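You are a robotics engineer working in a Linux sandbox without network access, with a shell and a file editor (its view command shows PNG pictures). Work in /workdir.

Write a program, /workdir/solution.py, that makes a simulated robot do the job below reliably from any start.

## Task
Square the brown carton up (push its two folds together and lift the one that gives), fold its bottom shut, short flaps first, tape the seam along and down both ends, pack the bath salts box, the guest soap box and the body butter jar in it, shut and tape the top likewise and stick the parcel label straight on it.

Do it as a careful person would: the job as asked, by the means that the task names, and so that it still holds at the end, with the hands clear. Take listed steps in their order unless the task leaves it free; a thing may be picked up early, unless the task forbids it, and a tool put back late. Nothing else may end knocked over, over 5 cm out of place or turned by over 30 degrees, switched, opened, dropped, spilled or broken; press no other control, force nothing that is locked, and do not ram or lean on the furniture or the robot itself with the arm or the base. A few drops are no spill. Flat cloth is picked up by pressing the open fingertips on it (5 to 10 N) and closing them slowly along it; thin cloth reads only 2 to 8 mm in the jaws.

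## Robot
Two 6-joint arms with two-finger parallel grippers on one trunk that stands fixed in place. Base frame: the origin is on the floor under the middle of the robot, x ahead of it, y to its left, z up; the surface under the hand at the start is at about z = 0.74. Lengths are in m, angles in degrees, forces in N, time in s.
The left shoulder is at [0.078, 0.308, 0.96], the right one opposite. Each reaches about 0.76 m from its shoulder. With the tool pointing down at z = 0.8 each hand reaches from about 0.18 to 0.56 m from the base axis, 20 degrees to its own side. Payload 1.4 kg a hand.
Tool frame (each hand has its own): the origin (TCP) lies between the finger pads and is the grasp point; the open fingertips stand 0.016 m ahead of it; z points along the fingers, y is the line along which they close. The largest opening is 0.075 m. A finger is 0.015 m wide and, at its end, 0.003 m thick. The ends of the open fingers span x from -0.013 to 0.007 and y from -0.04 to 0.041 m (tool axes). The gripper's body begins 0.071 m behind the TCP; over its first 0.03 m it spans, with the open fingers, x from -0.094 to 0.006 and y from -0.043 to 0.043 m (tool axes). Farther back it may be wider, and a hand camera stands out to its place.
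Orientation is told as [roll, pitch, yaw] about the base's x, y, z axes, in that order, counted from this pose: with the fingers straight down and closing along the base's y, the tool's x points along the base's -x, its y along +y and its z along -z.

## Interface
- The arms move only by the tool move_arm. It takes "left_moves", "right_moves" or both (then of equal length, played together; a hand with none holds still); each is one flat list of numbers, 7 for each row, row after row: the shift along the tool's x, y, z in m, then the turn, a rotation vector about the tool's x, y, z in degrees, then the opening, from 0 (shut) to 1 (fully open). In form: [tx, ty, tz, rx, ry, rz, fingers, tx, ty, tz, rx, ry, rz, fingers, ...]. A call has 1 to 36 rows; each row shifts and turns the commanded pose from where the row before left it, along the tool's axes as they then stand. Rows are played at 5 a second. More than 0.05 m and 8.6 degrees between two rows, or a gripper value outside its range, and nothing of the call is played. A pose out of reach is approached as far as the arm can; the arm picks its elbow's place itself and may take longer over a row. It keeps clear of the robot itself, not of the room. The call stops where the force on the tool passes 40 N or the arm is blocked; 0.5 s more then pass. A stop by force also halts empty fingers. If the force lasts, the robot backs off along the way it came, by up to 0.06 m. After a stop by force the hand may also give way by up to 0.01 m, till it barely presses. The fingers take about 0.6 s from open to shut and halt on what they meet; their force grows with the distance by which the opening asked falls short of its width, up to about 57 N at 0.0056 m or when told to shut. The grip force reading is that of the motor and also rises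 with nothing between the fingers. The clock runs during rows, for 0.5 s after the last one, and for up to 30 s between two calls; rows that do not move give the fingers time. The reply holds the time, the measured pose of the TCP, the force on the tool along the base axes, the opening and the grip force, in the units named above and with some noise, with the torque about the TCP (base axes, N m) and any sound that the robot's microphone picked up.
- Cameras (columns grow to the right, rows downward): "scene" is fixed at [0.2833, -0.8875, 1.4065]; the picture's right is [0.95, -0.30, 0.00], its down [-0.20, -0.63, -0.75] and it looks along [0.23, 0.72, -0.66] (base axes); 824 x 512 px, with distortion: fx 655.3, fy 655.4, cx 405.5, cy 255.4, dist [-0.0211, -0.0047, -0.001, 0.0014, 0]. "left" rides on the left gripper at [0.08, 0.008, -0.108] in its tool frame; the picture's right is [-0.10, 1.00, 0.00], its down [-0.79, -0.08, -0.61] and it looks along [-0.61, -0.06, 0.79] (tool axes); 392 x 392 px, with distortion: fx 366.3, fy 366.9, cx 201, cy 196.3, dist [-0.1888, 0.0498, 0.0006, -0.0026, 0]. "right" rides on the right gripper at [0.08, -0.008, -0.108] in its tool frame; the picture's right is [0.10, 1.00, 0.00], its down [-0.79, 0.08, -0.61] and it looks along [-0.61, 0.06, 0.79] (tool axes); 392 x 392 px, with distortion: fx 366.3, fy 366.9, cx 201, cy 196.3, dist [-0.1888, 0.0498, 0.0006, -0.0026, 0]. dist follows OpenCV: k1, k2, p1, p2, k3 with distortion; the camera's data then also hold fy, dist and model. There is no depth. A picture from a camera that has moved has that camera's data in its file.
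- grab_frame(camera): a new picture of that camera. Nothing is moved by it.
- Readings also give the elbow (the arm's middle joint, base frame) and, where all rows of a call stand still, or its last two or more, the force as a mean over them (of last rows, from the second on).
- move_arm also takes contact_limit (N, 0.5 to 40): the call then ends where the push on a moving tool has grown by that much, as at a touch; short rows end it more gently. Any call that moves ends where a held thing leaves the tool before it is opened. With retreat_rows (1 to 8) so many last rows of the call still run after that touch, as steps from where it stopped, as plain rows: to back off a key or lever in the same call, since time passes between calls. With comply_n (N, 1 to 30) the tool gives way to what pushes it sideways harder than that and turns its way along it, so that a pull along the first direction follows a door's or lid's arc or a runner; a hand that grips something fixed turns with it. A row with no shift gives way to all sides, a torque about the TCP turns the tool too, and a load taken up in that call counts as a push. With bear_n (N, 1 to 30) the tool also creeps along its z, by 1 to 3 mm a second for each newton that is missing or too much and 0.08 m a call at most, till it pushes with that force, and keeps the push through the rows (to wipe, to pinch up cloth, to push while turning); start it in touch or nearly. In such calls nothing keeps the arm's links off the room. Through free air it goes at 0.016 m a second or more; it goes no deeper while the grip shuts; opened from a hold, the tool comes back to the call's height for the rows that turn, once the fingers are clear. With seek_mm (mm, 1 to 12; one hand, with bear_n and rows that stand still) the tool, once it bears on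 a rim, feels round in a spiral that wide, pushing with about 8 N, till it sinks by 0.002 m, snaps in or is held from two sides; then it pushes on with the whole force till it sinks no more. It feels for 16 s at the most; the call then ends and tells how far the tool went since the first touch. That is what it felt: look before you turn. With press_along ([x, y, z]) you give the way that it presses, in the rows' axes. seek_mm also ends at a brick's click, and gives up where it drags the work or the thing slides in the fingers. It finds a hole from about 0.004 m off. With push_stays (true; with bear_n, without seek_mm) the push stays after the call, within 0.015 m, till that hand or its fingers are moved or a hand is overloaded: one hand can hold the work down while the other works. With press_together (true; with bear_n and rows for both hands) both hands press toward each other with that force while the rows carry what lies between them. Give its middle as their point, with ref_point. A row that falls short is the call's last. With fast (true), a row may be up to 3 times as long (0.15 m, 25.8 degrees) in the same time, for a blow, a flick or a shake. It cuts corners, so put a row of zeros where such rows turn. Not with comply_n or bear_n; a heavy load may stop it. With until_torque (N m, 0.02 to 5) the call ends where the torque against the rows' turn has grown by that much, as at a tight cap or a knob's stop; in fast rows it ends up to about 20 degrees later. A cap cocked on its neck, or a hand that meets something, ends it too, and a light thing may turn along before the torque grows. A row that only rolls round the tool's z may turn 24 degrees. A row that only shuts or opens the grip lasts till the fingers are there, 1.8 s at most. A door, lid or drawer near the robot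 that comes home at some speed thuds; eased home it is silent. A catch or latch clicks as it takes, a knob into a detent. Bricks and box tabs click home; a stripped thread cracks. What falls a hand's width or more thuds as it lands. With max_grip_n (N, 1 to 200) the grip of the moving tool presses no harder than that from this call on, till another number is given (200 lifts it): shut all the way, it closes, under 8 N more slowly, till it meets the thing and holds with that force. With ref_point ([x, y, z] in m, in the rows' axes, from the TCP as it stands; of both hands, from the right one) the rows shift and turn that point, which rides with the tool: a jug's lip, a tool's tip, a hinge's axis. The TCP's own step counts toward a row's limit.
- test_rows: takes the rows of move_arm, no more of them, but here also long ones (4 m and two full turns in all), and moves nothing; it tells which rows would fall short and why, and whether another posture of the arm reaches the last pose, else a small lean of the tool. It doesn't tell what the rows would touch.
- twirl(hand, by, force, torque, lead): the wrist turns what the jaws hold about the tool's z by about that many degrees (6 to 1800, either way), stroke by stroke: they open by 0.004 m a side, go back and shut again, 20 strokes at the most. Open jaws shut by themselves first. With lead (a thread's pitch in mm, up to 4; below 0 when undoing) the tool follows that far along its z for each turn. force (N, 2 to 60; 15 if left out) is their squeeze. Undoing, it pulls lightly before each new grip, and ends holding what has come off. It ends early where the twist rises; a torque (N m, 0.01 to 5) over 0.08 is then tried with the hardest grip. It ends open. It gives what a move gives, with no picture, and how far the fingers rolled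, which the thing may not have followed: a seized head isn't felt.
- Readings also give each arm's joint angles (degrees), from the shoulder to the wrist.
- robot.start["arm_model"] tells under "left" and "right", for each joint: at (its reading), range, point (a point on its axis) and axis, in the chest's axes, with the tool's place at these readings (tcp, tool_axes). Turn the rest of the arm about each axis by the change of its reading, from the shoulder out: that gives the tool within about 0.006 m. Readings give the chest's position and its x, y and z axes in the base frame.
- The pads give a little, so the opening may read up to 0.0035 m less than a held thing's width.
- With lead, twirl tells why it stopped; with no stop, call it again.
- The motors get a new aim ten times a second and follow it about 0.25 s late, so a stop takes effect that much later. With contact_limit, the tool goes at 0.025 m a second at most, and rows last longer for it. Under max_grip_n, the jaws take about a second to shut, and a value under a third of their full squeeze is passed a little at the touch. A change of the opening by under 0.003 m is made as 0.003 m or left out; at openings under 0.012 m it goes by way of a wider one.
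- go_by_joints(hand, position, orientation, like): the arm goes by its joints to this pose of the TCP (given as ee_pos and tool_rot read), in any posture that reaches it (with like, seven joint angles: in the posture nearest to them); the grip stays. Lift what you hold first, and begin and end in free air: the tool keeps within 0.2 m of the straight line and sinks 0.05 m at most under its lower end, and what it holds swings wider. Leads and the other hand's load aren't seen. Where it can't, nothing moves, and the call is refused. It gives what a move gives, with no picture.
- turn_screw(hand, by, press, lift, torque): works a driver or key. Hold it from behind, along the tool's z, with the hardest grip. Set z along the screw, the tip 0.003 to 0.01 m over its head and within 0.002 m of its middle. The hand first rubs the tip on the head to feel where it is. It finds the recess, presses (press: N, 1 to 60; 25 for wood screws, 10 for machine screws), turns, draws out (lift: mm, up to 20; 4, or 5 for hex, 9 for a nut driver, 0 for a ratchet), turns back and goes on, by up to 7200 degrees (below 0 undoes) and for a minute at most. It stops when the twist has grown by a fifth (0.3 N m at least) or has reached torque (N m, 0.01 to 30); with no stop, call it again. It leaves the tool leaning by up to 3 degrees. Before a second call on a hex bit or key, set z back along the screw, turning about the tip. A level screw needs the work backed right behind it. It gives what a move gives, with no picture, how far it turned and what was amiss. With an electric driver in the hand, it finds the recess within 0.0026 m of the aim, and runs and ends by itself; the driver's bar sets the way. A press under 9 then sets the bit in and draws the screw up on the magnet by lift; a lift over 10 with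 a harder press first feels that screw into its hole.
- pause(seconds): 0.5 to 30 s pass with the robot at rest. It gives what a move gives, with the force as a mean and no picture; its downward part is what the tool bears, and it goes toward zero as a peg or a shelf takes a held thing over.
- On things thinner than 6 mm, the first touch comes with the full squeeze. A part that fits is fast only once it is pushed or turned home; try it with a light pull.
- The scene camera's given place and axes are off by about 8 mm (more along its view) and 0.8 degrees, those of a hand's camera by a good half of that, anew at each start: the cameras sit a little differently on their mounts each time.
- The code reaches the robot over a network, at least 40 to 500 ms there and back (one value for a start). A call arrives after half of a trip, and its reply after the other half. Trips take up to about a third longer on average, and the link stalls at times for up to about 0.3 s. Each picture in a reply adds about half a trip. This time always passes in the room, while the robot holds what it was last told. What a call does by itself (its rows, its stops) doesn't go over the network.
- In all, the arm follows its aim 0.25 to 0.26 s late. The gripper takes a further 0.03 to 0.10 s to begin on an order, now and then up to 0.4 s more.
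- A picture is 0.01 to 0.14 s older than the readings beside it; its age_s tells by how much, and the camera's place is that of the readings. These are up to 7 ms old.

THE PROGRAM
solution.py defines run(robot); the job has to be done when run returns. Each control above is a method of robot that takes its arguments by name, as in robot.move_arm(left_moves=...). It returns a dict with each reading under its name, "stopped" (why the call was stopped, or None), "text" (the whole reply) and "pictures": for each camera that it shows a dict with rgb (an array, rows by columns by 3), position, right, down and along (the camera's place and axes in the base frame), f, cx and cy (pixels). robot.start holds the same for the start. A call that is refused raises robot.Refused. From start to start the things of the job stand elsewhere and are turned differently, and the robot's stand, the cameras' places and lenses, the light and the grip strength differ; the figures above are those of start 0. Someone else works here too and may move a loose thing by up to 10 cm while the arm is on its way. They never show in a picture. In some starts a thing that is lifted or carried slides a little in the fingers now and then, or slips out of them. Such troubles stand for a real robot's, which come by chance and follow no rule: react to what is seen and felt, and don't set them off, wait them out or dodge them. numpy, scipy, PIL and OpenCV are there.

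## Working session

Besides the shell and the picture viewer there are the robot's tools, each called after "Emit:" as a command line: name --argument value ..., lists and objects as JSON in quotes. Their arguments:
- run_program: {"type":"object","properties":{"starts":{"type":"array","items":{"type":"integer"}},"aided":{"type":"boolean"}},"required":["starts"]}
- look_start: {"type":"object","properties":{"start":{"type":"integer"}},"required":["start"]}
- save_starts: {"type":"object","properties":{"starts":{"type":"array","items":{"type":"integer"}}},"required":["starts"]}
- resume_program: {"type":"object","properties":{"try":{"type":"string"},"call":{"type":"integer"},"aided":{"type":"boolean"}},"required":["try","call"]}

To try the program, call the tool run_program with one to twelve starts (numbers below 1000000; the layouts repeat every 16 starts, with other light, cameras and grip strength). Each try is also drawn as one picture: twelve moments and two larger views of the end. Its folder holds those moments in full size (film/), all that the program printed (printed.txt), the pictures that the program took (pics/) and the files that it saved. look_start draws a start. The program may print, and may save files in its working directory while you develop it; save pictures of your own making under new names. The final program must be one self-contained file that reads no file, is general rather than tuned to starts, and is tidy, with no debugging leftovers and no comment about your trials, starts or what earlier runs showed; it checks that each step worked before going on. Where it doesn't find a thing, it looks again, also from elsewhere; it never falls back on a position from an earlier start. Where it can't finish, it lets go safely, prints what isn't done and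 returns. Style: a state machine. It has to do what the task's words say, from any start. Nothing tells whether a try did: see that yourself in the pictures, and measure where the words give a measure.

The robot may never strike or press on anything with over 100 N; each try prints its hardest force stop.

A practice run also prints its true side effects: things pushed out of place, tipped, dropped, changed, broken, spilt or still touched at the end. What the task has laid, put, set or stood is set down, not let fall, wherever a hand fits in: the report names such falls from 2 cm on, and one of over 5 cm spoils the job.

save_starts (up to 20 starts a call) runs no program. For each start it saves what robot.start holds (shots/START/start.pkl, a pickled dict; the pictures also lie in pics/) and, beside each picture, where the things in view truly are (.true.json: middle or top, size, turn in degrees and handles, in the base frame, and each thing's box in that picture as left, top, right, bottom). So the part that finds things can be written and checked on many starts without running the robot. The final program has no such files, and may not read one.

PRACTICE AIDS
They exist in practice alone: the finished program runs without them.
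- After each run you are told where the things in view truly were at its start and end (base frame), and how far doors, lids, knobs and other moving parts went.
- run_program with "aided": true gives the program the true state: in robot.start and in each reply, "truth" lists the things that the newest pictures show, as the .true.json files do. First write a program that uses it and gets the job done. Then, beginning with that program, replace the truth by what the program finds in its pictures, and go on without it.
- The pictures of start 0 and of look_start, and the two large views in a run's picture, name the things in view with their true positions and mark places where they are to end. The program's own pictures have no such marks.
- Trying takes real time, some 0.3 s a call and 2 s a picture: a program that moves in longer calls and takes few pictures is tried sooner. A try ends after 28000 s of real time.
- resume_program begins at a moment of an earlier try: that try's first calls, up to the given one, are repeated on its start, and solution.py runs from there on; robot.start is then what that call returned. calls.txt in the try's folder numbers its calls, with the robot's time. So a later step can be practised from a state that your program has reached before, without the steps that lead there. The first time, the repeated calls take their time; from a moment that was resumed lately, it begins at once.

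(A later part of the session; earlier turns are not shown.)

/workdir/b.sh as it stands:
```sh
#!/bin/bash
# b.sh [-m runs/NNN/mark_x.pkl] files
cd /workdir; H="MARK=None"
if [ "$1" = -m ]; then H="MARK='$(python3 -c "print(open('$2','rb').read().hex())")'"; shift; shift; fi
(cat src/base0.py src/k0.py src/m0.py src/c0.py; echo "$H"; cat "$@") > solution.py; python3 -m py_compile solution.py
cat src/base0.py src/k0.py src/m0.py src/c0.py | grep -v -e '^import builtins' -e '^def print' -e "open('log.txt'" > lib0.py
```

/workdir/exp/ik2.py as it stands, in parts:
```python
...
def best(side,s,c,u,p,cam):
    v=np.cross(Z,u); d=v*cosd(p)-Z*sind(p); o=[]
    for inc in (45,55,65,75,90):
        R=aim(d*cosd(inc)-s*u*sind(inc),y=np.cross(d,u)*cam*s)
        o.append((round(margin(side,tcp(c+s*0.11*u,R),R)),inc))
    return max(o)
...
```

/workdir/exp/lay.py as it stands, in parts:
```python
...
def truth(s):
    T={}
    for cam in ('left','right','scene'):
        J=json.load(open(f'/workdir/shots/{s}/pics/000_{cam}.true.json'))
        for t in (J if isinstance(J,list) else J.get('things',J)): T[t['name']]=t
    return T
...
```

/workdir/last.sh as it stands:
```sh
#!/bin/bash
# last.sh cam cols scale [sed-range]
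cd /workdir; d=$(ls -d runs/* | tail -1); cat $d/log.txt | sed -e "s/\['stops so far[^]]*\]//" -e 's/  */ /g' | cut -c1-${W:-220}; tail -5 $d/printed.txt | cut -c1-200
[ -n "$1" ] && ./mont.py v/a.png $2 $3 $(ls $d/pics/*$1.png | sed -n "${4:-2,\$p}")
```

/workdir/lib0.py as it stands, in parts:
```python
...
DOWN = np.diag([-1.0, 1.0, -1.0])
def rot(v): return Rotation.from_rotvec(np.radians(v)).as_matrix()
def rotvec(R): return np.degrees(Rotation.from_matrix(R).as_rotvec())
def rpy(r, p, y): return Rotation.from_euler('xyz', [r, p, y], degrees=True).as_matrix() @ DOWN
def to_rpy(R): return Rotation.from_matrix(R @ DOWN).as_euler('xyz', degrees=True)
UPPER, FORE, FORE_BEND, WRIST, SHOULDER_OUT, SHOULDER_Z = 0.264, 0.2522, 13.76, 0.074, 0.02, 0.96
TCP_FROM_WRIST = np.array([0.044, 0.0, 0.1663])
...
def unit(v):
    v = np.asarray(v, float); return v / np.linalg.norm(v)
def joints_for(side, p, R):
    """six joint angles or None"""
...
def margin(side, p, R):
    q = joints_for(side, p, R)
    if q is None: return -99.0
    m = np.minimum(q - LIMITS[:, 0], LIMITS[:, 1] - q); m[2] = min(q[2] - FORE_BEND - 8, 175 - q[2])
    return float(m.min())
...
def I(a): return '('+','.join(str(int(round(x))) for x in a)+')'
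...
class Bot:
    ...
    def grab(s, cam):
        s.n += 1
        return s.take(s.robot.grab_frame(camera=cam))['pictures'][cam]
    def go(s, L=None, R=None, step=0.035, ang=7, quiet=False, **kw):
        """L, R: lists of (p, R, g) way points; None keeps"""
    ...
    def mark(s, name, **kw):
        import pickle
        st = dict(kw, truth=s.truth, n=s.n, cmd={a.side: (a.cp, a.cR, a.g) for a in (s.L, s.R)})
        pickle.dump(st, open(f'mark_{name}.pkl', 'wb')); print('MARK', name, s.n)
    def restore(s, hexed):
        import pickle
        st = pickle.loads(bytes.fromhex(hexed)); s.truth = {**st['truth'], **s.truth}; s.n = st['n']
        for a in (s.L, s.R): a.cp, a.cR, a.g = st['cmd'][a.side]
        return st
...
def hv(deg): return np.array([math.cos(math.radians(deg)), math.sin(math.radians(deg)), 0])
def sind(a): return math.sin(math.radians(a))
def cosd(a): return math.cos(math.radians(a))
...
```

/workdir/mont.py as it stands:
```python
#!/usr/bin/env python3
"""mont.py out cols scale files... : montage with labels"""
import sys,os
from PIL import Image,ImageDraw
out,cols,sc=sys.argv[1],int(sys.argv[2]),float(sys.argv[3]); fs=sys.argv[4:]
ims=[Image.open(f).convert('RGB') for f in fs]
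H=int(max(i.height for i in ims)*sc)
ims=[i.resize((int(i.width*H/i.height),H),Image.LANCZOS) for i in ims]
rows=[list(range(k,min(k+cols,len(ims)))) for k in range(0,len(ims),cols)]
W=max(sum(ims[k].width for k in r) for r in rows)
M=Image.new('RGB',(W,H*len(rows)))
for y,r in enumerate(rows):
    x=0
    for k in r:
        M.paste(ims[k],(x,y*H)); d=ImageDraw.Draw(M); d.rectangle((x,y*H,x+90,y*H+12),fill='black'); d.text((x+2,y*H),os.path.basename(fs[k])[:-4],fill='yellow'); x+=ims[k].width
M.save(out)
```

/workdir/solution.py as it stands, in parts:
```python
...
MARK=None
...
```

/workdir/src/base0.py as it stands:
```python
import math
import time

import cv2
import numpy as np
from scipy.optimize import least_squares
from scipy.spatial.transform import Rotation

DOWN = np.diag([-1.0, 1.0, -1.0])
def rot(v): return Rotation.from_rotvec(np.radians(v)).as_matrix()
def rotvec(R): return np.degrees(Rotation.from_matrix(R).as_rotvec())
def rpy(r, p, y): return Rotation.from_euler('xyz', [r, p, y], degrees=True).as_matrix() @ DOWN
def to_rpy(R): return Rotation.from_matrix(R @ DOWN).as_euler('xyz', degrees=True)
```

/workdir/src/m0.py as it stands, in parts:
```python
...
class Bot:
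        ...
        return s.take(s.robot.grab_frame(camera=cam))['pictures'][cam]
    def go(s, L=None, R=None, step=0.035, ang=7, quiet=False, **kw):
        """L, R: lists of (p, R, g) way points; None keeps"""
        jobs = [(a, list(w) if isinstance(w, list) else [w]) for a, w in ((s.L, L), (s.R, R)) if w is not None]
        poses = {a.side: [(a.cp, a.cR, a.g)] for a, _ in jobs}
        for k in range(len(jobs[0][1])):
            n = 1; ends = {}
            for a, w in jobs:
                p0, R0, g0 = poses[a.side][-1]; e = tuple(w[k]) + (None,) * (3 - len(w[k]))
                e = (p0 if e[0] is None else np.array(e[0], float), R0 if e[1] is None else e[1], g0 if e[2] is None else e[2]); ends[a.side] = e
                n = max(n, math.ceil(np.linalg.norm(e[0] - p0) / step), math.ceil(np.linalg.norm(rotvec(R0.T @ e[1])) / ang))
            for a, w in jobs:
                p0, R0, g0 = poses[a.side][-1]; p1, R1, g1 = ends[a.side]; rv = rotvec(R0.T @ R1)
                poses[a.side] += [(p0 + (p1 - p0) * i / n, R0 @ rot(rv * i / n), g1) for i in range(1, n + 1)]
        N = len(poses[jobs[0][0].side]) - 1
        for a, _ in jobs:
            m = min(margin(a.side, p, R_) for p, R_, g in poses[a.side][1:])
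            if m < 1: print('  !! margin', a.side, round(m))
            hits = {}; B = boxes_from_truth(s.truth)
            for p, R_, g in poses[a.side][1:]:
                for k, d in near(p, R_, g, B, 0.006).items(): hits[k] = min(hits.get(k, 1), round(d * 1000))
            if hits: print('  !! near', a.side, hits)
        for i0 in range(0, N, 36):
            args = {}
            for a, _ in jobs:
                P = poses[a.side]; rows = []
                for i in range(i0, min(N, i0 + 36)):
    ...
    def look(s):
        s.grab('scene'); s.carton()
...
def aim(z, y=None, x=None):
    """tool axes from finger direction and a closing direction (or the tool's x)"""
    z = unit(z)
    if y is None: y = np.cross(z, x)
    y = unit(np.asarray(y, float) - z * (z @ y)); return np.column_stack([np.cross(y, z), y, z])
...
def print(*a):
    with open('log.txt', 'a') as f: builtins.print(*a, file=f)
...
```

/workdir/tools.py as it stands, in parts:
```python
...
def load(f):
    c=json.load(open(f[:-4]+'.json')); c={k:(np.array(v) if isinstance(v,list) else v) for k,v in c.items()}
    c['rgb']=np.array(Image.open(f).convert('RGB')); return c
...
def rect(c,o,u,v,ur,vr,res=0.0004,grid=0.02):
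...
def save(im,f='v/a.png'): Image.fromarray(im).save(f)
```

View /workdir/v/a.png

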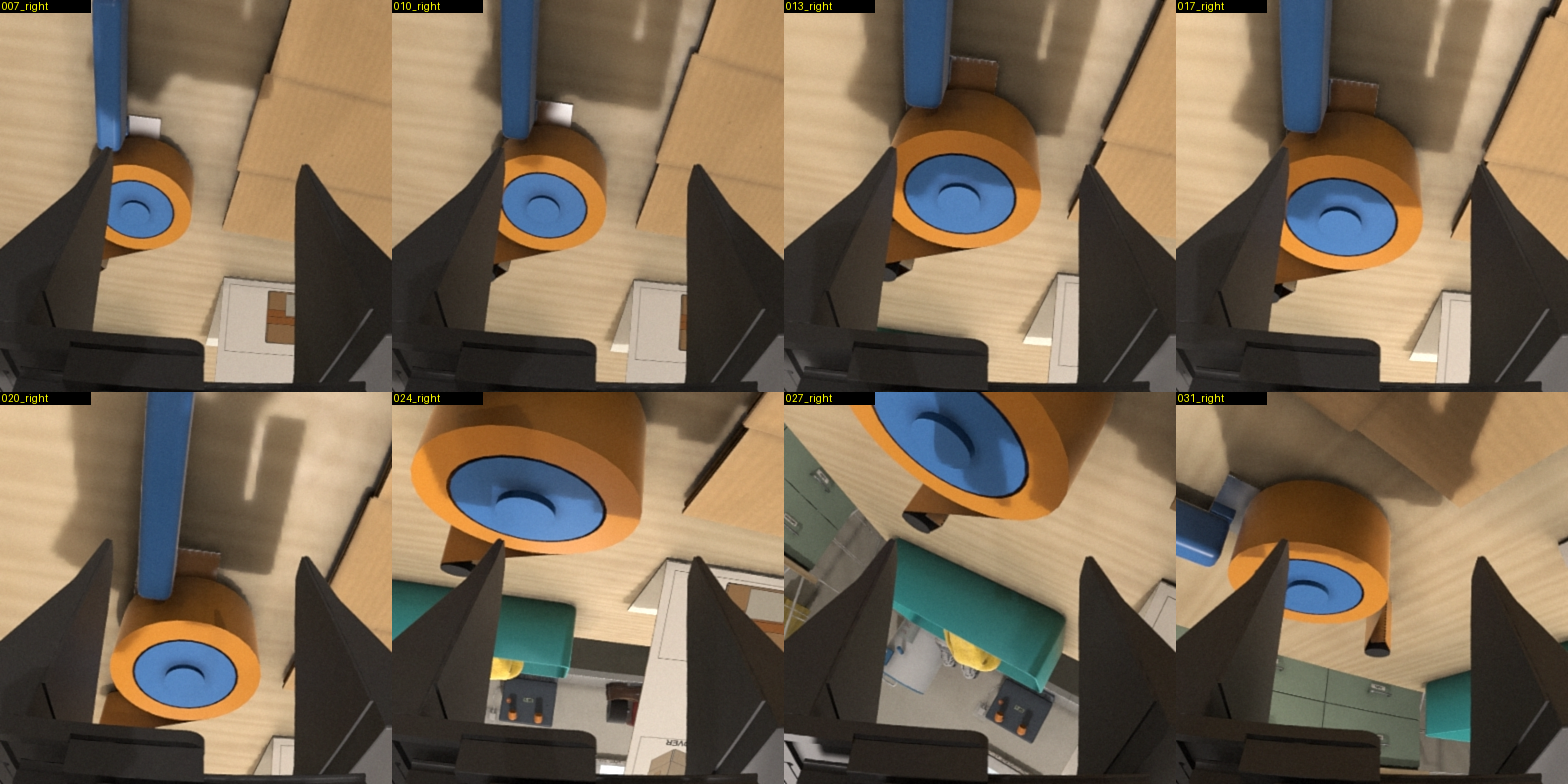

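```bash
cd /workdir && cat >> src/k0.py <<'E'
def pose_for(side, q):
    s = 1 if side == 'left' else -1
    q1, q2, q3, q4, q5, q6 = np.radians(q)
    az, pitch, swing, roll, fore = -s * q1, q2 + q3 + q4, s * (q5 - math.pi / 2), -s * q6, q2 + q3 - math.radians(FORE_BEND)
    out = np.array([math.cos(az), math.sin(az), 0]); lat = np.array([-out[1], out[0], 0]); up = np.array([0, 0, 1.0])
    link = lambda a: out * math.sin(a) + up * math.cos(a)
    w = np.array([0.06, 0.3 * s, SHOULDER_Z]) + SHOULDER_OUT * out + UPPER * link(q2) + FORE * link(fore) + WRIST * link(pitch)
    z = math.cos(swing) * link(pitch) + math.sin(swing) * lat
    y0 = unit(lat - z * (z @ lat)); x = math.cos(roll) * np.cross(y0, z) + math.sin(roll) * y0
    R = np.column_stack([x, np.cross(z, x), z])
    return w + R @ TCP_FROM_WRIST, R
E
cat >> src/m0.py <<'E'
def by_joints(arm, p, R, g=None, start=None):
    p0, R0 = start or (arm.cp, arm.cR)
    q0, q1 = joints_for(arm.side, p0, R0), joints_for(arm.side, p, R)
    n = max(2, math.ceil(np.abs(q1 - q0).max() / 6))
    return [(*pose_for(arm.side, q0 + (q1 - q0) * i / n), g) for i in range(1, n + 1)]
def cam_mount(side):
    s = 1 if side == 'left' else -1
    al = unit([-0.61, -0.06 * s, 0.79]); ri = unit([-0.10 * s, 1, 0]); ri = unit(ri - al * (al @ ri))
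    return np.array([0.08, 0.008 * s, -0.108]), np.column_stack([ri, np.cross(al, ri), al])
def view_pose(side, eye, target, prefer=None):
    """tool pose with its camera at eye looking at target; the roll with the best joint margin"""
    c, C = cam_mount(side); best = None
    al = unit(np.asarray(target, float) - eye)
    a0 = unit(np.cross(al, [0.01, 0.02, 1])); A = np.column_stack([a0, np.cross(al, a0), al])
    for r in range(0, 360, 10):
        R = A @ rot([0, 0, r]) @ C.T; p = np.asarray(eye) - R @ c
        m = min(margin(side, p, R), 20) - (0 if prefer is None else 0.1 * np.linalg.norm(rotvec(prefer.T @ R)))
        if best is None or m > best[0]: best = (m, p, R)
    return best[1], best[2]
E
cat > exp/gun.py <<'E'
def gun_pick(b, along=0.035):
    b.go(R=((0.42,-0.5,0.95),rpy(0,0,0),1),quiet=True); b.grab('right')
    t=b.truth['blue tape gun']; A=rot([0,0,t['yaw']]); P=np.array(t['centre'])+A@[-0.094+along,-0.017,0]; P[2]=0.766
    print(t)
    yaw=t['yaw']-180
    while margin('right',P,rpy(0,0,yaw))<2: yaw+=1
    print('yaw',yaw)
    R=rpy(0,0,yaw)
    b.go(R=by_joints(b.R,P+0.1*Z,R,0.8),quiet=True)
    b.go(R=(P,),step=0.02); b.go(R=[(None,)]*2); b.grab('right')
    b.go(R=[(None,None,0)]*3); b.grab('right'); print(b.truth['blue tape gun'])
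    b.go(R=(P+0.15*Z,),step=0.02); b.grab('right'); print(b.truth['blue tape gun'])
    b.mark('gun')
E
cat > exp/g1.py <<'E'
def run(robot):
    b=Bot(robot)
    gun_pick(b)
    R=rpy(0,-90,0); P=np.array([0.48,-0.2,1.1])
    b.go(R=by_joints(b.R,P,R)); b.grab('scene'); print(b.truth['blue tape gun'], b.R.gf)
    b.mark('up')
    roller=P+R@[0.19,0,0]
    for eye in ([0.3,-0.1,0.93],[0.36,-0.04,0.91],[0.45,0.0,0.92],[0.55,0.0,0.95]):
        p,Rl=view_pose('left',np.array(eye)+[0,0.03,0],roller,b.L.cR)
        print(I(p*1000),margin('left',p,Rl))
        b.go(L=by_joints(b.L,p,Rl,1)); b.grab('left')
E
./b.sh exp/gun.py exp/g1.py && python3 - <<'E'
from lib0 import *
for s in ('left','right'):
    p,R=np.array([0.4,-0.1,0.9]),rpy(10,-40,30); q=joints_for(s,p,R); p2,R2=pose_for(s,q); print(np.abs(p2-p).max(),np.abs(R2-R).max())
roller=np.array([0.48,-0.2,0.91])
for eye in ([0.3,-0.1,0.93],[0.36,-0.04,0.91],[0.45,0.0,0.92],[0.55,0.0,0.95]):
    p,Rl=view_pose('left',np.array(eye)+[0,0.03,0],roller,DOWN); print(p,to_rpy(Rl),margin('left',p,Rl))
E
```

```text
AttributeError: 'NoneType' object has no attribute 'radians'

The above exception was the direct cause of the following exception:

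Traceback (most recent call last):
  File "<stdin>", line 3, in <module>
  File "/workdir/lib0.py", line 44, in pose_for
    q1, q2, q3, q4, q5, q6 = np.radians(q)
                             ~~~~~~~~~~^^^
TypeError: loop of ufunc does not support argument 0 of type NoneType which has no callable radians method
```

```bash
cd /workdir && python3 - <<'E'
from lib0 import *
for s in ('left','right'):
    p,R=np.array([0.4,0.1,0.9]),rpy(10,-40,30); q=joints_for(s,p,R); p2,R2=pose_for(s,q); print(np.abs(p2-p).max(),np.abs(R2-R).max())
roller=np.array([0.48,-0.2,0.91])
for eye in ([0.3,-0.1,0.93],[0.36,-0.04,0.91],[0.45,0.0,0.92],[0.55,0.0,0.95]):
    p,Rl=view_pose('left',np.array(eye)+[0,0.03,0],roller,DOWN); print(p,to_rpy(Rl),margin('left',p,Rl))
E
```

```text
1.5265566588595902e-16 5.551115123125783e-16
0.0 3.3306690738754696e-16
[ 0.4081 -0.1489  0.9153] [-21.6017 -43.9405 -15.4687] 62.18441316751162
[ 0.4306 -0.1246  0.9078] [-47.9381 -38.4704 -18.912 ] 53.68247379742285
[ 0.4668 -0.1033  0.9116] [-22.2057 -46.6418 -61.8069] 33.85951575621573
[ 0.5126 -0.097   0.9255] [  33.2954  -38.4188 -129.8095] 38.515103668836765
```

```bash
cd /workdir && cat > exp/g1.py <<'E'
def run(robot):
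    b=Bot(robot)
    gun_pick(b)
    R=rpy(0,-90,0); P=np.array([0.48,-0.17,1.1])
    b.go(R=by_joints(b.R,P,R)); b.grab('scene'); print(b.truth['blue tape gun'], b.R.gf)
    b.mark('up')
    roller=P+R@[0.18,0,0]
    for az,el in ((175,0),(150,0),(120,5),(90,10)):
        eye=roller+0.23*(hv(az)*cosd(el)+Z*sind(el))
        p,Rl=view_pose('left',eye,roller,b.L.cR)
        print(I(p*1000),margin('left',p,Rl))
        b.go(L=by_joints(b.L,p,Rl,1)); b.grab('left')
E
./b.sh exp/gun.py exp/g1.py
```

```text
(no output)
```

Emit:
run_program --starts '[8]' --aided true

```text
start 8: the program ran to its end; ended at 40 s after 20 calls; force stops 0; side effects: pc gun is still touched; picture: runs/028_start8/film.png
truly, at the start (base frame, m): brown carton middle [0.489, -0.187, 0.742], turned -89.0 degrees; bath salts box middle [0.554, 0.103, 0.763], turned -86.0 degrees; brown carton inside top [0.445, -0.187, 0.828], turned -89.0 degrees; guest soap box middle [0.457, 0.139, 0.759], turned -86.0 degrees; body butter jar middle [0.463, 0.042, 0.764], turned -86.0 degrees; parcel label middle [0.664, 0.054, 0.815], turned -90.0 degrees; brown carton left bottom flap middle [0.399, -0.153, 0.749], turned to 0.0 degrees (shut 90.0, open 0.0); brown carton front bottom flap middle [0.395, -0.188, 0.742], turned to 0.0 degrees (shut 90.0, open 0.0); brown carton left wall middle [0.488, -0.151, 0.749], turned to 2.0 degrees (shut 90.0, open 0.0); brown carton back bottom flap middle [0.398, -0.358, 0.752], turned to 0.0 degrees (shut 90.0, open 0.0); brown carton right bottom flap middle [0.403, -0.393, 0.745], turned to -0.0 degrees (shut 90.0, open 0.0); brown carton back wall middle [0.492, -0.356, 0.752], turned to 178.0 degrees (shut 90.0, open 0.0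); brown carton left top flap middle [0.578, -0.15, 0.749], turned to 0.0 degrees (shut 90.0, open 0.0); brown carton front top flap middle [0.583, -0.185, 0.742], turned to 0.0 degrees (shut 90.0, open 0.0); brown carton right wall middle [0.493, -0.392, 0.745], turned to 2.0 degrees (shut 90.0, open 0.0); brown carton back top flap middle [0.586, -0.355, 0.752], turned to 0.0 degrees (shut 90.0, open 0.0)
truly, at the end (base frame, m): bath salts box middle [0.554, 0.103, 0.763], turned -86.0 degrees; brown carton inside top [0.442, -0.164, 0.828], turned -94.0 degrees; guest soap box middle [0.457, 0.139, 0.759], turned -86.0 degrees; body butter jar middle [0.463, 0.042, 0.764], turned -86.0 degrees; parcel label middle [0.664, 0.054, 0.815], turned -90.0 degrees; blue tape gun middle [0.463, -0.187, 1.023], turned -157.0 degrees; brown carton left wall middle [0.489, -0.131, 0.749], turned to 2.0 degrees (shut 90.0, open 0.0); brown carton left bottom flap middle [0.399, -0.126, 0.749], turned to 0.0 degrees (shut 90.0, open 0.0); brown carton left top flap middle [0.579, -0.137, 0.749], turned to 0.0 degrees (shut 90.0, open 0.0); brown carton front bottom flap middle [0.393, -0.161, 0.742], turned to 0.1 degrees (shut 90.0, open 0.0); brown carton front top flap middle [0.58, -0.172, 0.742], turned to 0.1 degrees (shut 90.0, open 0.0); toiletries tray middle [0.504, 0.1, 0.745], turned -86.0 degrees; label feeder middle [0.69, 0.054, 0.777], turned -90.0 degrees; brown carton back wall middle [0.476, -0.336, 0.752], turned to 178.0 degrees (shut 90.0, open 0.0); brown carton back bottom flap middle [0.383, -0.33, 0.752], turned to 0.0 degrees (shut 90.0, open 0.0); brown carton back top flap middle [0.57, -0.342, 0.752], turned to 0.0 degrees (shut 90.0, open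 0.0)
truly, parts that move: brown carton left bottom flap turns from 90 (shut) to 0 (open) degrees: 0 at the start, 0 to 0 on the way, 0 at the end; brown carton front bottom flap turns from 90 (shut) to 0 (open) degrees: 0 at the start, 0 to 0.1 on the way, 0.1 at the end; brown carton left wall turns from 90 (shut) to 0 (open) degrees: 2 at the start, 2 to 2 on the way, 2 at the end; brown carton back bottom flap turns from 90 (shut) to 0 (open) degrees: 0 at the start, 0 to 0 on the way, 0 at the end; brown carton right bottom flap turns from 90 (shut) to 0 (open) degrees: -0 at the start, -0 to 0.2 on the way, 0.2 at the end; brown carton back wall turns from 90 (shut) to 0 (open) degrees: 178 at the start, 178 to 178 on the way, 178 at the end; brown carton left top flap turns from 90 (shut) to 0 (open) degrees: 0 at the start, 0 to 0 on the way, 0 at the end; brown carton front top flap turns from 90 (shut) to 0 (open) degrees: 0 at the start, 0 to 0.1 on the way, 0.1 at the end
```

```bash
cd /workdir && ./last.sh; d=$(ls -d runs/* | tail -1); ./mont.py v/a.png 4 0.85 $(ls $d/pics/*.png | sed -n '4,$p')
```

```text
{'name': 'blue tape gun', 'centre': [0.533, -0.551, 0.769], 'size': [0.307, 0.125, 0.058], 'yaw': 11.0, 'tilt': 0, 'foot_top_z': [0.74, 0.798], 'handles': [[0.445, -0.587, 0.769]]}
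yaw -154.0
#4 t10.7 R p(475,-578,769) e(-3,1,3) eR(0,1,1) f(0,0,2) w60 
#5 t11.9 R p(477,-580,769) e(-1,-1,3) eR(0,0,1) f(-1,2,2) w60 
 !! near right {'fin-handle': -11}
#7 t14.0 R p(480,-581,769) e(2,-2,3) eR(-1,0,0) f(2,-3,3) w22 
{'name': 'blue tape gun', 'centre': [0.526, -0.539, 0.77], 'size': [0.307, 0.125, 0.058], 'yaw': 27.0, 'tilt': 2, 'foot_top_z': [0.737, 0.803], 'handles': [[0.45, -0.597, 0.769]]}
 !! near right {'fin-handle': -14}
#9 t16.9 R p(476,-583,909) e(-3,-4,-7) eR(-1,1,0) f(-1,1,-7) w22 
{'name': 'blue tape gun', 'centre': [0.518, -0.539, 0.906], 'size': [0.307, 0.125, 0.058], 'yaw': 27.0, 'tilt': 2, 'foot_top_z': [0.871, 0.941], 'handles': [[0.442, -0.596, 0.909]]}
MARK gun 10
 !! near right {'fin-handle': -13, 'fin-roll': -21}
#11 t25.3 R p(477,-168,1076) e(-3,2,-24) eR(0,5,1) f(5,2,-3) w22 
{'name': 'blue tape gun', 'centre': [0.463, -0.186, 1.023], 'size': [0.307, 0.125, 0.058], 'yaw': -160.0, 'tilt': 86, 'foot_top_z': [0.867, 1.18], 'handles': [[0.47, -0.166, 1.116]]} 54.0
MARK up 12
(385,-162,917) 44.97789593092944
 !! near left {'fin-roll': -22, 'body-roll': -18, 'body-roller': -12}
#13 t31.4 L p(451,-30,927) e(66,131,9) eR(12,9,2) f(-6,7,-1) w75 ['left hand out of reach, approached as far as the arm can: row 24 (row 24: the arm would meet the other arm; short by 0.012 m and 1.0 degrees)']
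(398,-122,917) 61.02758717021864
 !! near left {'fin-roll': -4, 'body-roll': 1}
#15 t32.8 L p(452,-31,927) e(54,91,10) eR(4,9,28) f(-5,7,-1) w75 ['left hand out of reach, approached as far as the arm can: row 1 (row 1: the arm would meet the other arm; short by 0.018 m and 5.0 degrees)']
(432,-88,926) 66.52368092658207
#17 t37.2 L p(434,-87,921) e(1,1,-5) eR(0,0,1) f(6,-5,0) w75 
(480,-76,934) 36.695539440592505
#19 t39.9 L p(486,-78,937) e(6,-2,3) eR(-1,-1,2) f(-9,6,-1) w75 
```

View /workdir/v/a.png

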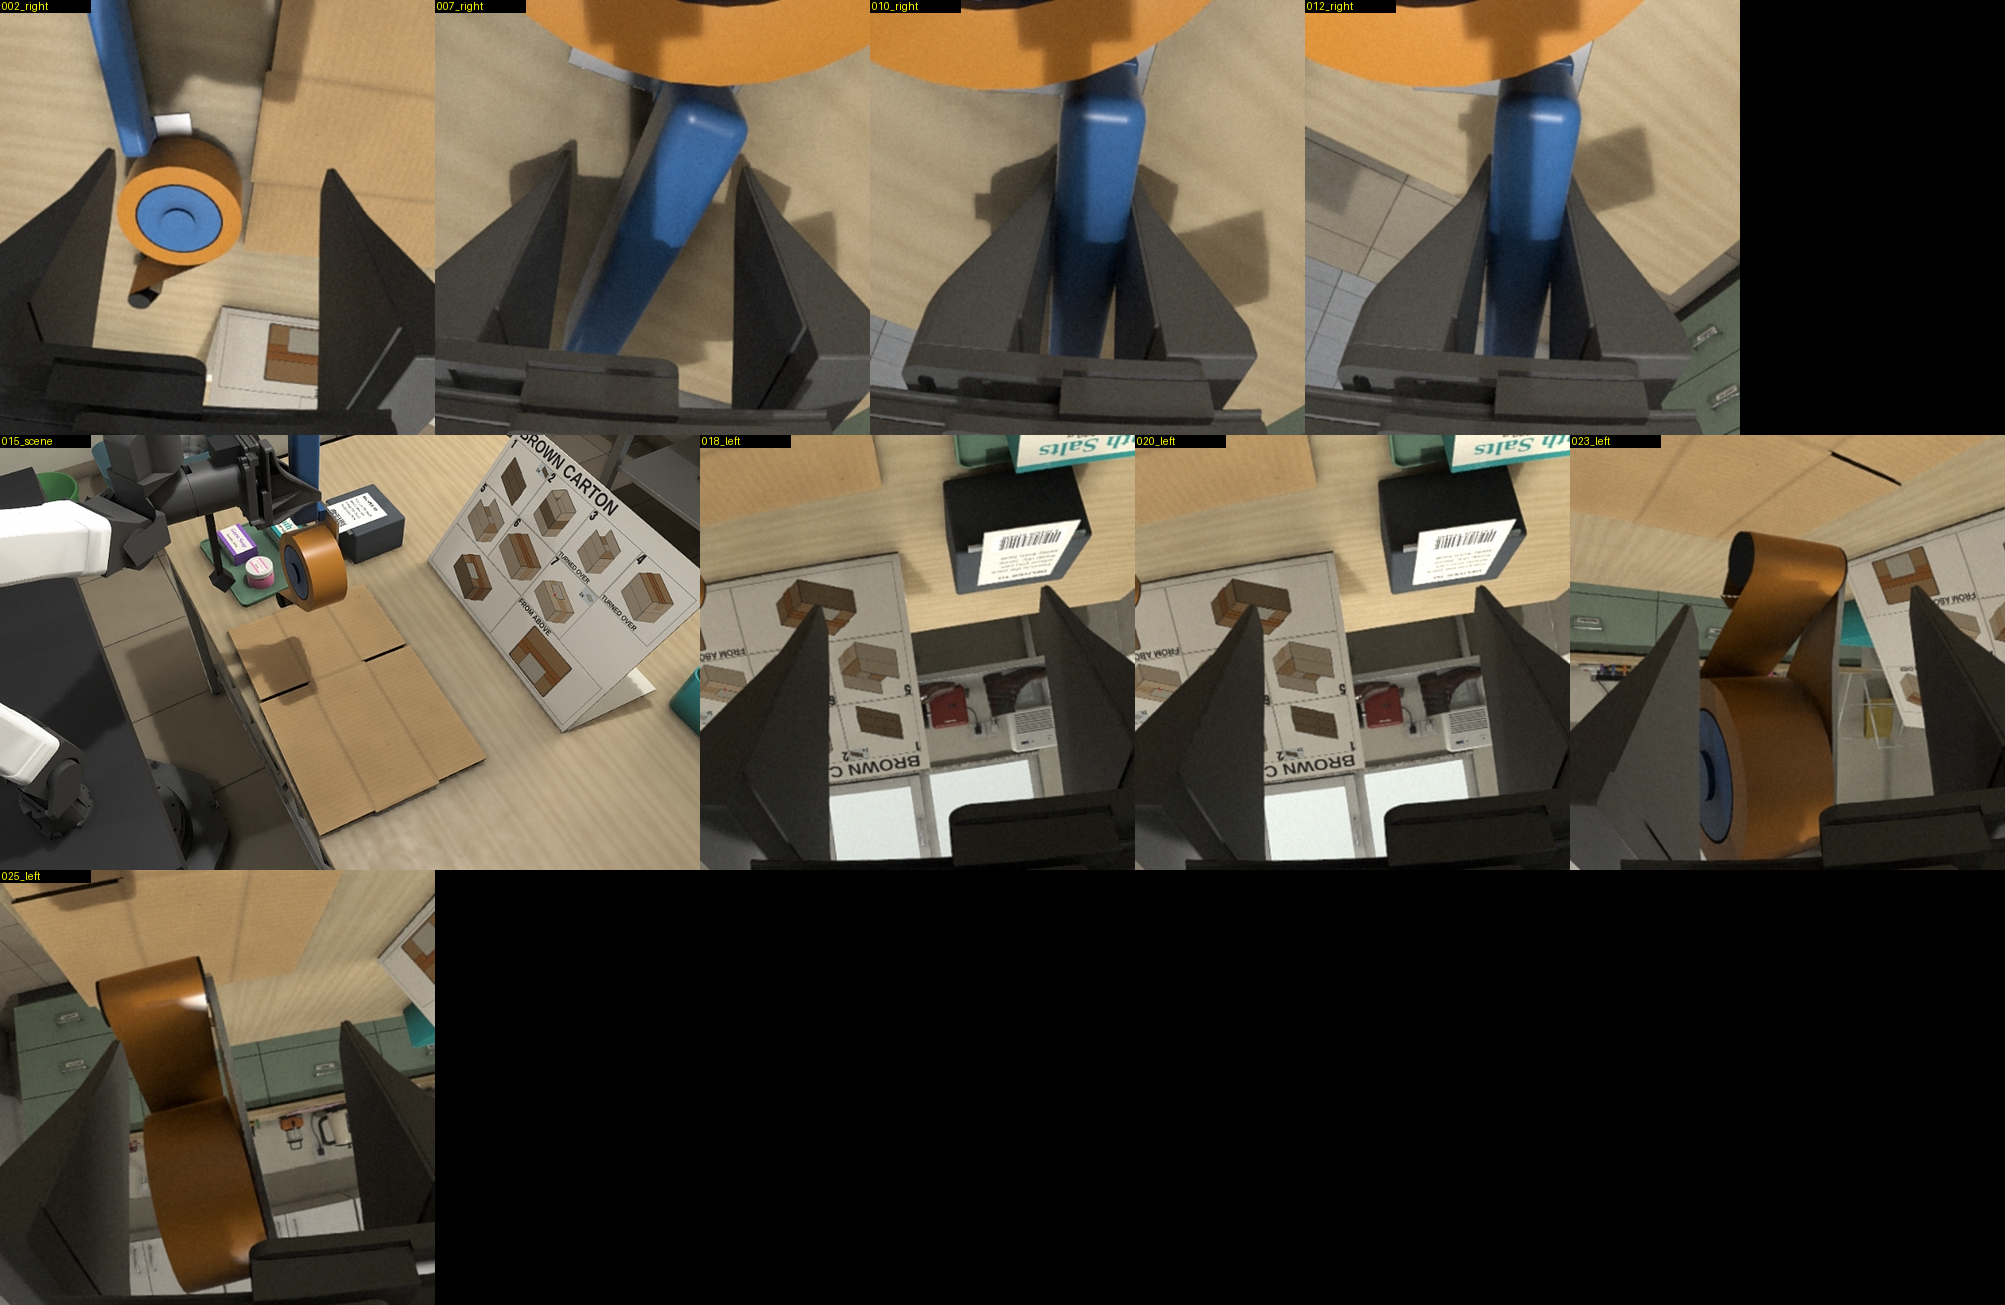

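```bash
cd /workdir && cat > exp/g2.py <<'E'
def run(robot):
    b=Bot(robot); b.restore(MARK)
    R=rpy(0,-90,0); P=np.array([0.50,-0.2,1.1])
    for roll in (60,100):
        Rr=R@rot([0,0,-roll])
        b.go(R=(P,Rr)); b.go(R=[(None,)]*2)
        roller=b.R.p+b.R.R@[0.18,0,0]; print(roller)
        for az,el in ((180,0),(175,25)):
            eye=roller+0.21*(hv(az)*cosd(el)+Z*sind(el))
            p,Rl=view_pose('left',eye,roller,b.L.cR)
            b.go(L=by_joints(b.L,p,Rl,1)); b.grab('left'); print(b.truth['blue tape gun'], b.R)
E
python3 - <<'E'
from lib0 import *
print(rpy(0,-90,0)@rot([0,0,-60])@[1,0,0])
E
./b.sh -m runs/028_start8/mark_up.pkl exp/g2.py
```

```text
[-0.    -0.866 -0.5  ]
```

```bash
cd /workdir && sed -i 's/rot(\[0,0,-roll\])/rot([0,0,roll])/' exp/g2.py && ./b.sh -m runs/028_start8/mark_up.pkl exp/g2.py
```

```text
(no output)
```

Emit:
resume_program --try "runs/028_start8" --call 12 --aided true

```text
start 8: the program ran to its end; ended at 46 s after 12 calls; force stops 0; side effects: pc gun is still touched; picture: runs/029_start8/film.png
truly, at the start (base frame, m): brown carton middle [0.489, -0.187, 0.742], turned -89.0 degrees; bath salts box middle [0.554, 0.103, 0.763], turned -86.0 degrees; brown carton inside top [0.445, -0.187, 0.828], turned -89.0 degrees; guest soap box middle [0.457, 0.139, 0.759], turned -86.0 degrees; body butter jar middle [0.463, 0.042, 0.764], turned -86.0 degrees; parcel label middle [0.664, 0.054, 0.815], turned -90.0 degrees; brown carton left bottom flap middle [0.399, -0.153, 0.749], turned to 0.0 degrees (shut 90.0, open 0.0); brown carton front bottom flap middle [0.395, -0.188, 0.742], turned to 0.0 degrees (shut 90.0, open 0.0); brown carton left wall middle [0.488, -0.151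, 0.749], turned to 2.0 degrees (shut 90.0, open 0.0); brown carton back bottom flap middle [0.398, -0.358, 0.752], turned to 0.0 degrees (shut 90.0, open 0.0); brown carton right bottom flap middle [0.403, -0.393, 0.745], turned to -0.0 degrees (shut 90.0, open 0.0); brown carton back wall middle [0.492, -0.356, 0.752], turned to 178.0 degrees (shut 90.0, open 0.0); brown carton left top flap middle [0.578, -0.15, 0.749], turned to 0.0 degrees (shut 90.0, open 0.0); brown carton front top flap middle [0.583, -0.185, 0.742], turned to 0.0 degrees (shut 90.0, open 0.0); brown carton right wall middle [0.493, -0.392, 0.745], turned to 2.0 degrees (shut 90.0, open 0.0); brown carton back top flap middle [0.586, -0.355, 0.752], turned to 0.0 degrees (shut 90.0, open 0.0)
truly, at the end (base frame, m): bath salts box middle [0.554, 0.103, 0.763], turned -86.0 degrees; brown carton inside top [0.442, -0.164, 0.828], turned -94.0 degrees; guest soap box middle [0.457, 0.139, 0.759], turned -86.0 degrees; body butter jar middle [0.463, 0.042, 0.764], turned -86.0 degrees; parcel label middle [0.664, 0.054, 0.815], turned -90.0 degrees; blue tape gun middle [0.491, -0.137, 1.063], turned 88.0 degrees; brown carton left wall middle [0.489, -0.131, 0.749], turned to 2.0 degrees (shut 90.0, open 0.0); brown carton left top flap middle [0.579, -0.137, 0.749], turned to 0.0 degrees (shut 90.0, open 0.0); brown carton front top flap middle [0.58, -0.172, 0.742], turned to 0.1 degrees (shut 90.0, open 0.0); brown carton left bottom flap middle [0.399, -0.126, 0.749], turned to 0.0 degrees (shut 90.0, open 0.0); brown carton front bottom flap middle [0.393, -0.161, 0.742], turned to 0.1 degrees (shut 90.0, open 0.0); brown carton back wall middle [0.476, -0.336, 0.752], turned to 178.0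 degrees (shut 90.0, open 0.0); brown carton back top flap middle [0.57, -0.342, 0.752], turned to 0.0 degrees (shut 90.0, open 0.0); brown carton back bottom flap middle [0.383, -0.33, 0.752], turned to 0.0 degrees (shut 90.0, open 0.0); brown carton right wall middle [0.474, -0.371, 0.745], turned to 2.0 degrees (shut 90.0, open 0.0); brown carton right top flap middle [0.564, -0.377, 0.745], turned to 0.0 degrees (shut 90.0, open 0.0)
truly, parts that move: brown carton left bottom flap turns from 90 (shut) to 0 (open) degrees: 0 at the start, 0 to 0 on the way, 0 at the end; brown carton front bottom flap turns from 90 (shut) to 0 (open) degrees: 0 at the start, 0 to 0.1 on the way, 0.1 at the end; brown carton left wall turns from 90 (shut) to 0 (open) degrees: 2 at the start, 2 to 2 on the way, 2 at the end; brown carton back bottom flap turns from 90 (shut) to 0 (open) degrees: 0 at the start, 0 to 0 on the way, 0 at the end; brown carton right bottom flap turns from 90 (shut) to 0 (open) degrees: -0 at the start, -0 to 0.2 on the way, 0.2 at the end; brown carton back wall turns from 90 (shut) to 0 (open) degrees: 178 at the start, 178 to 178 on the way, 178 at the end; brown carton left top flap turns from 90 (shut) to 0 (open) degrees: 0 at the start, 0 to 0 on the way, 0 at the end; brown carton front top flap turns from 90 (shut) to 0 (open) degrees: 0 at the start, 0 to 0.1 on the way, 0.1 at the end
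```

```bash
cd /workdir && ./last.sh; d=$(ls -d runs/* | tail -1); ./mont.py v/a.png 4 1 $(ls $d/pics/*left.png | tail -4)
```

```text
 !! near right {'cam-roller': -6, 'cam-roll': 1}
#13 t28.3 R p(498,-205,1072) e(-2,-5,-28) eR(-5,6,-1) f(-1,0,0) w22 
#14 t29.5 R p(498,-204,1074) e(-2,-4,-26) eR(-4,5,-1) f(-2,0,0) w22 
[ 0.4902 -0.0546 0.9731]
 !! near left {'fin-roll': 1}
#15 t35.1 L p(411,-54,969) e(-4,0,-1) eR(1,1,-1) f(-4,7,-1) w75 
{'name': 'blue tape gun', 'centre': [0.486, -0.161, 1.029], 'size': [0.307, 0.125, 0.058], 'yaw': 92.0, 'tilt': 85, 'foot_top_z': [0.888, 1.17], 'handles': [[0.49, -0.228, 1.096]]} R p(498,-204,1073) e(-2,-3,-27) eR(-4,5
 !! near left {'fin-roll': -13}
#17 t37.5 L p(427,-51,1007) e(6,-2,4) eR(0,-2,0) f(-6,8,-4) w75 
{'name': 'blue tape gun', 'centre': [0.486, -0.161, 1.029], 'size': [0.307, 0.125, 0.058], 'yaw': 92.0, 'tilt': 85, 'foot_top_z': [0.887, 1.17], 'handles': [[0.49, -0.228, 1.096]]} R p(498,-204,1073) e(-2,-3,-27) eR(-4,6
 !! near right {'body-roll': -1}
#19 t39.8 R p(499,-202,1065) e(-1,-2,-35) eR(-8,7,0) f(0,0,-4) w22 
#20 t41.0 R p(499,-202,1064) e(-1,-2,-36) eR(-7,7,0) f(1,0,-4) w22 
[ 0.503 -0.0221 1.0723]
 !! near left {'fin-roll': -13}
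#21 t42.8 L p(423,-23,1065) e(-4,0,-4) eR(0,2,0) f(4,-5,4) w75 
{'name': 'blue tape gun', 'centre': [0.491, -0.137, 1.063], 'size': [0.307, 0.125, 0.058], 'yaw': 88.0, 'tilt': 85, 'foot_top_z': [0.988, 1.139], 'handles': [[0.49, -0.231, 1.074]]} R p(500,-202,1071) e(0,-2,-29) eR(-5,6
 !! near left {'fin-roll': -6}
#23 t45.4 L p(437,-17,1105) e(3,1,3) eR(0,-1,0) f(-7,5,-6) w75 
{'name': 'blue tape gun', 'centre': [0.491, -0.137, 1.063], 'size': [0.307, 0.125, 0.058], 'yaw': 88.0, 'tilt': 85, 'foot_top_z': [0.988, 1.138], 'handles': [[0.49, -0.231, 1.074]]} R p(500,-202,1071) e(0,-2,-29) eR(-5,6
```

View /workdir/v/a.png

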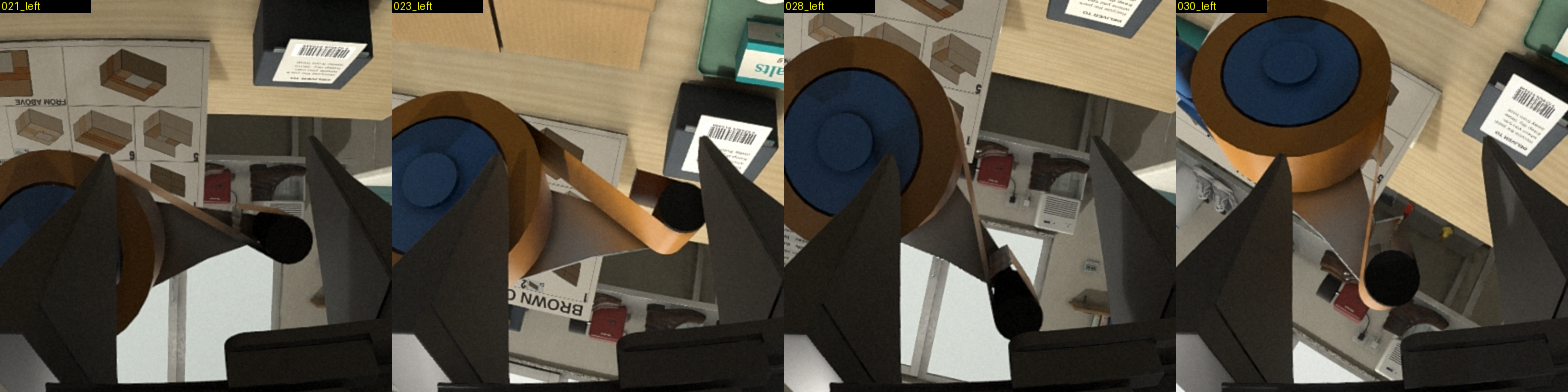

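```bash
cd /workdir && python3 - <<'E'
from tools import *
ims=[]
for f,(x,y) in (('021',(265,225)),('023',(265,200)),('028',(220,285)),('030',(205,265))):
    im=np.array(Image.open(f'runs/029_start8/pics/{f}_left.png').convert('RGB'))[y-65:y+65,x-65:x+65]
    im=(255*(im/255.)**0.55).astype(np.uint8)
    ims.append(cv2.resize(im,None,fx=3,fy=3,interpolation=cv2.INTER_CUBIC))
save(np.hstack(ims))
E
```

```text
(no output)
```

View /workdir/v/a.png

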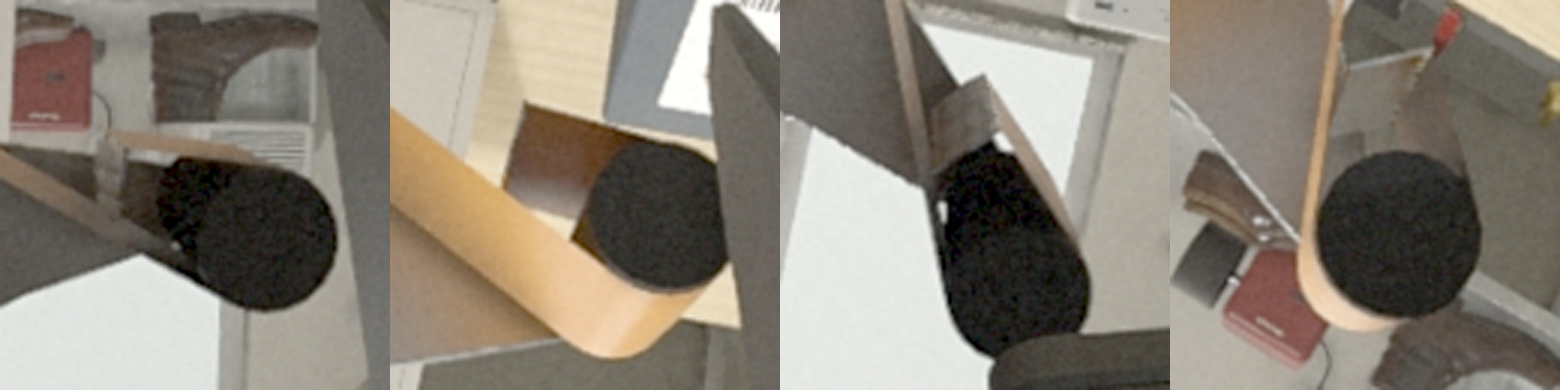

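```bash
cd /workdir && python3 - <<'E'
from tools import *
ims=[]
for f,h,c in (('021',(0.49,-0.228,1.096),(0.486,-0.161,1.029)),('030',(0.49,-0.231,1.074),(0.491,-0.137,1.063))):
    cam=load(f'runs/029_start8/pics/{f}_left.png'); cam['rgb']=(255*(cam['rgb']/255.)**0.55).astype(np.uint8)
    h=np.array(h); d=np.array(c)-h; d[0]=0
    # centre = handle + .094 X + .017 Y ; Y = Z x X, Z = -x
    ang=math.atan2(d[2],d[1]); a0=math.atan2(0.017,0.094)
    Zg=np.array([-1,0,-0.08]); Zg=unit(Zg)
    for s in (1,-1):
        X=np.array([0,math.cos(ang+s*a0),math.sin(ang+s*a0)]); X=unit(X-Zg*(X@Zg)); Y=np.cross(Zg,X)
        if d@Y>0: break
    print(X,Y)
    ims.append(rect(cam,h+0.025*Zg,X,Y,(0.1,0.28),(-0.08,0.1),res=0.0003,grid=0.02))
save(np.hstack(ims))
E
```

```text
[ 0.0454  0.8225 -0.5669] [ 0.0656 -0.5688 -0.8199]
[-0.005   0.9981  0.062 ] [ 0.0796  0.0622 -0.9949]
```

View /workdir/v/a.png

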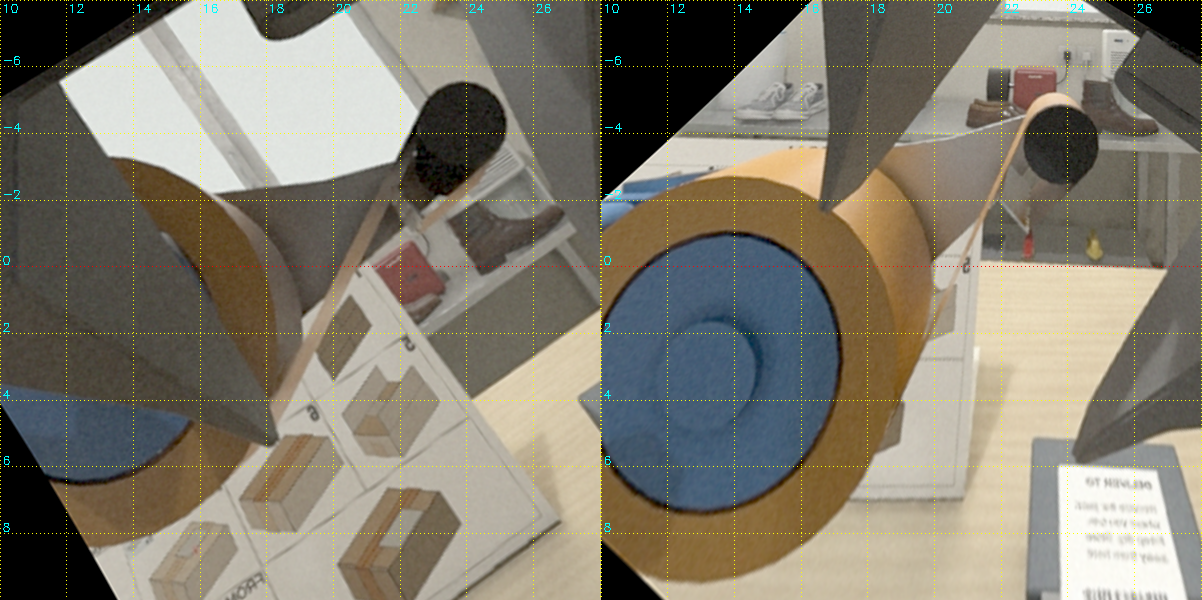

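```bash
cd /workdir
cat >> src/m0.py <<'E'
def trim(b, arm, p, R, rounds=2, quiet=True):
    """bring the reading to (p, R); returns the offset of the command"""
    for _ in range(rounds):
        b.go(**{arm.side[0].upper(): [(arm.cp + (p - arm.p), R @ arm.R.T @ arm.cR), (None,)]}, quiet=quiet)
    return arm.cp - p, arm.cR @ R.T
E
cat >> exp/gun.py <<'E'
ROLLER=np.array([0.203,0.038,-0.003])
def gun_pose(c,lean,u=np.array([0,1.,0]),pitch=0):
    v=np.cross(u,Z); X=-u*sind(lean)-Z*cosd(lean)
    R=rot(pitch*u)@aim(v,x=X); return np.asarray(c)-R@ROLLER,R
def roller(b): return b.R.p+b.R.R@ROLLER
E
cat > exp/g3.py <<'E'
def run(robot):
    b=Bot(robot); b.restore(MARK)
    def G(c,l): 
        p,R=gun_pose(c,l); return (p+dp,dR@R)
    p,R=gun_pose([0.476,-0.42,0.80],0)
    pl,Rl=view_pose('left',np.array([0.33,-0.02,0.88]),[0.476,-0.33,0.77],b.L.cR)
    b.go(R=(p+0.02*Z,R)); dp,dR=trim(b,b.R,p,R); print(dp,rotvec(dR),b.R,roller(b))
    b.go(L=by_joints(b.L,pl,Rl,1))
    def show():
        b.grab('left'); b.look(); print('    roller',I(roller(b)*1000),b.R.tq,b.truth['blue tape gun']['foot_top_z'],[n for n in b.truth if 'tape' in n])
    b.go(R=G([0.476,-0.42,0.77],0),step=0.01); show()
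    b.go(R=G([0.476,-0.42,0.745],0),step=0.01); show()
    b.mark('touch',dp=dp,dR=dR)
    for y in (-0.38,-0.33,-0.26):
        b.go(R=G([0.476,y,0.745],0),step=0.01); show()
    b.mark('laid',dp=dp,dR=dR)
    b.go(R=G([0.476,-0.22,0.80],0),step=0.01); show()
    print(b.last['text'])
E
sed -i "s/    def go(s, L=None/    warn = True\n    def go(s, L=None/; s/hits = {}; B = boxes_from_truth(s.truth)/hits = {}; B = boxes_from_truth({k: t for k, t in s.truth.items() if k != 'blue tape gun' or t['centre'][2] < 0.78})/" src/m0.py
./b.sh -m runs/028_start8/mark_up.pkl exp/gun.py exp/g3.py
```

```text
(no output)
```

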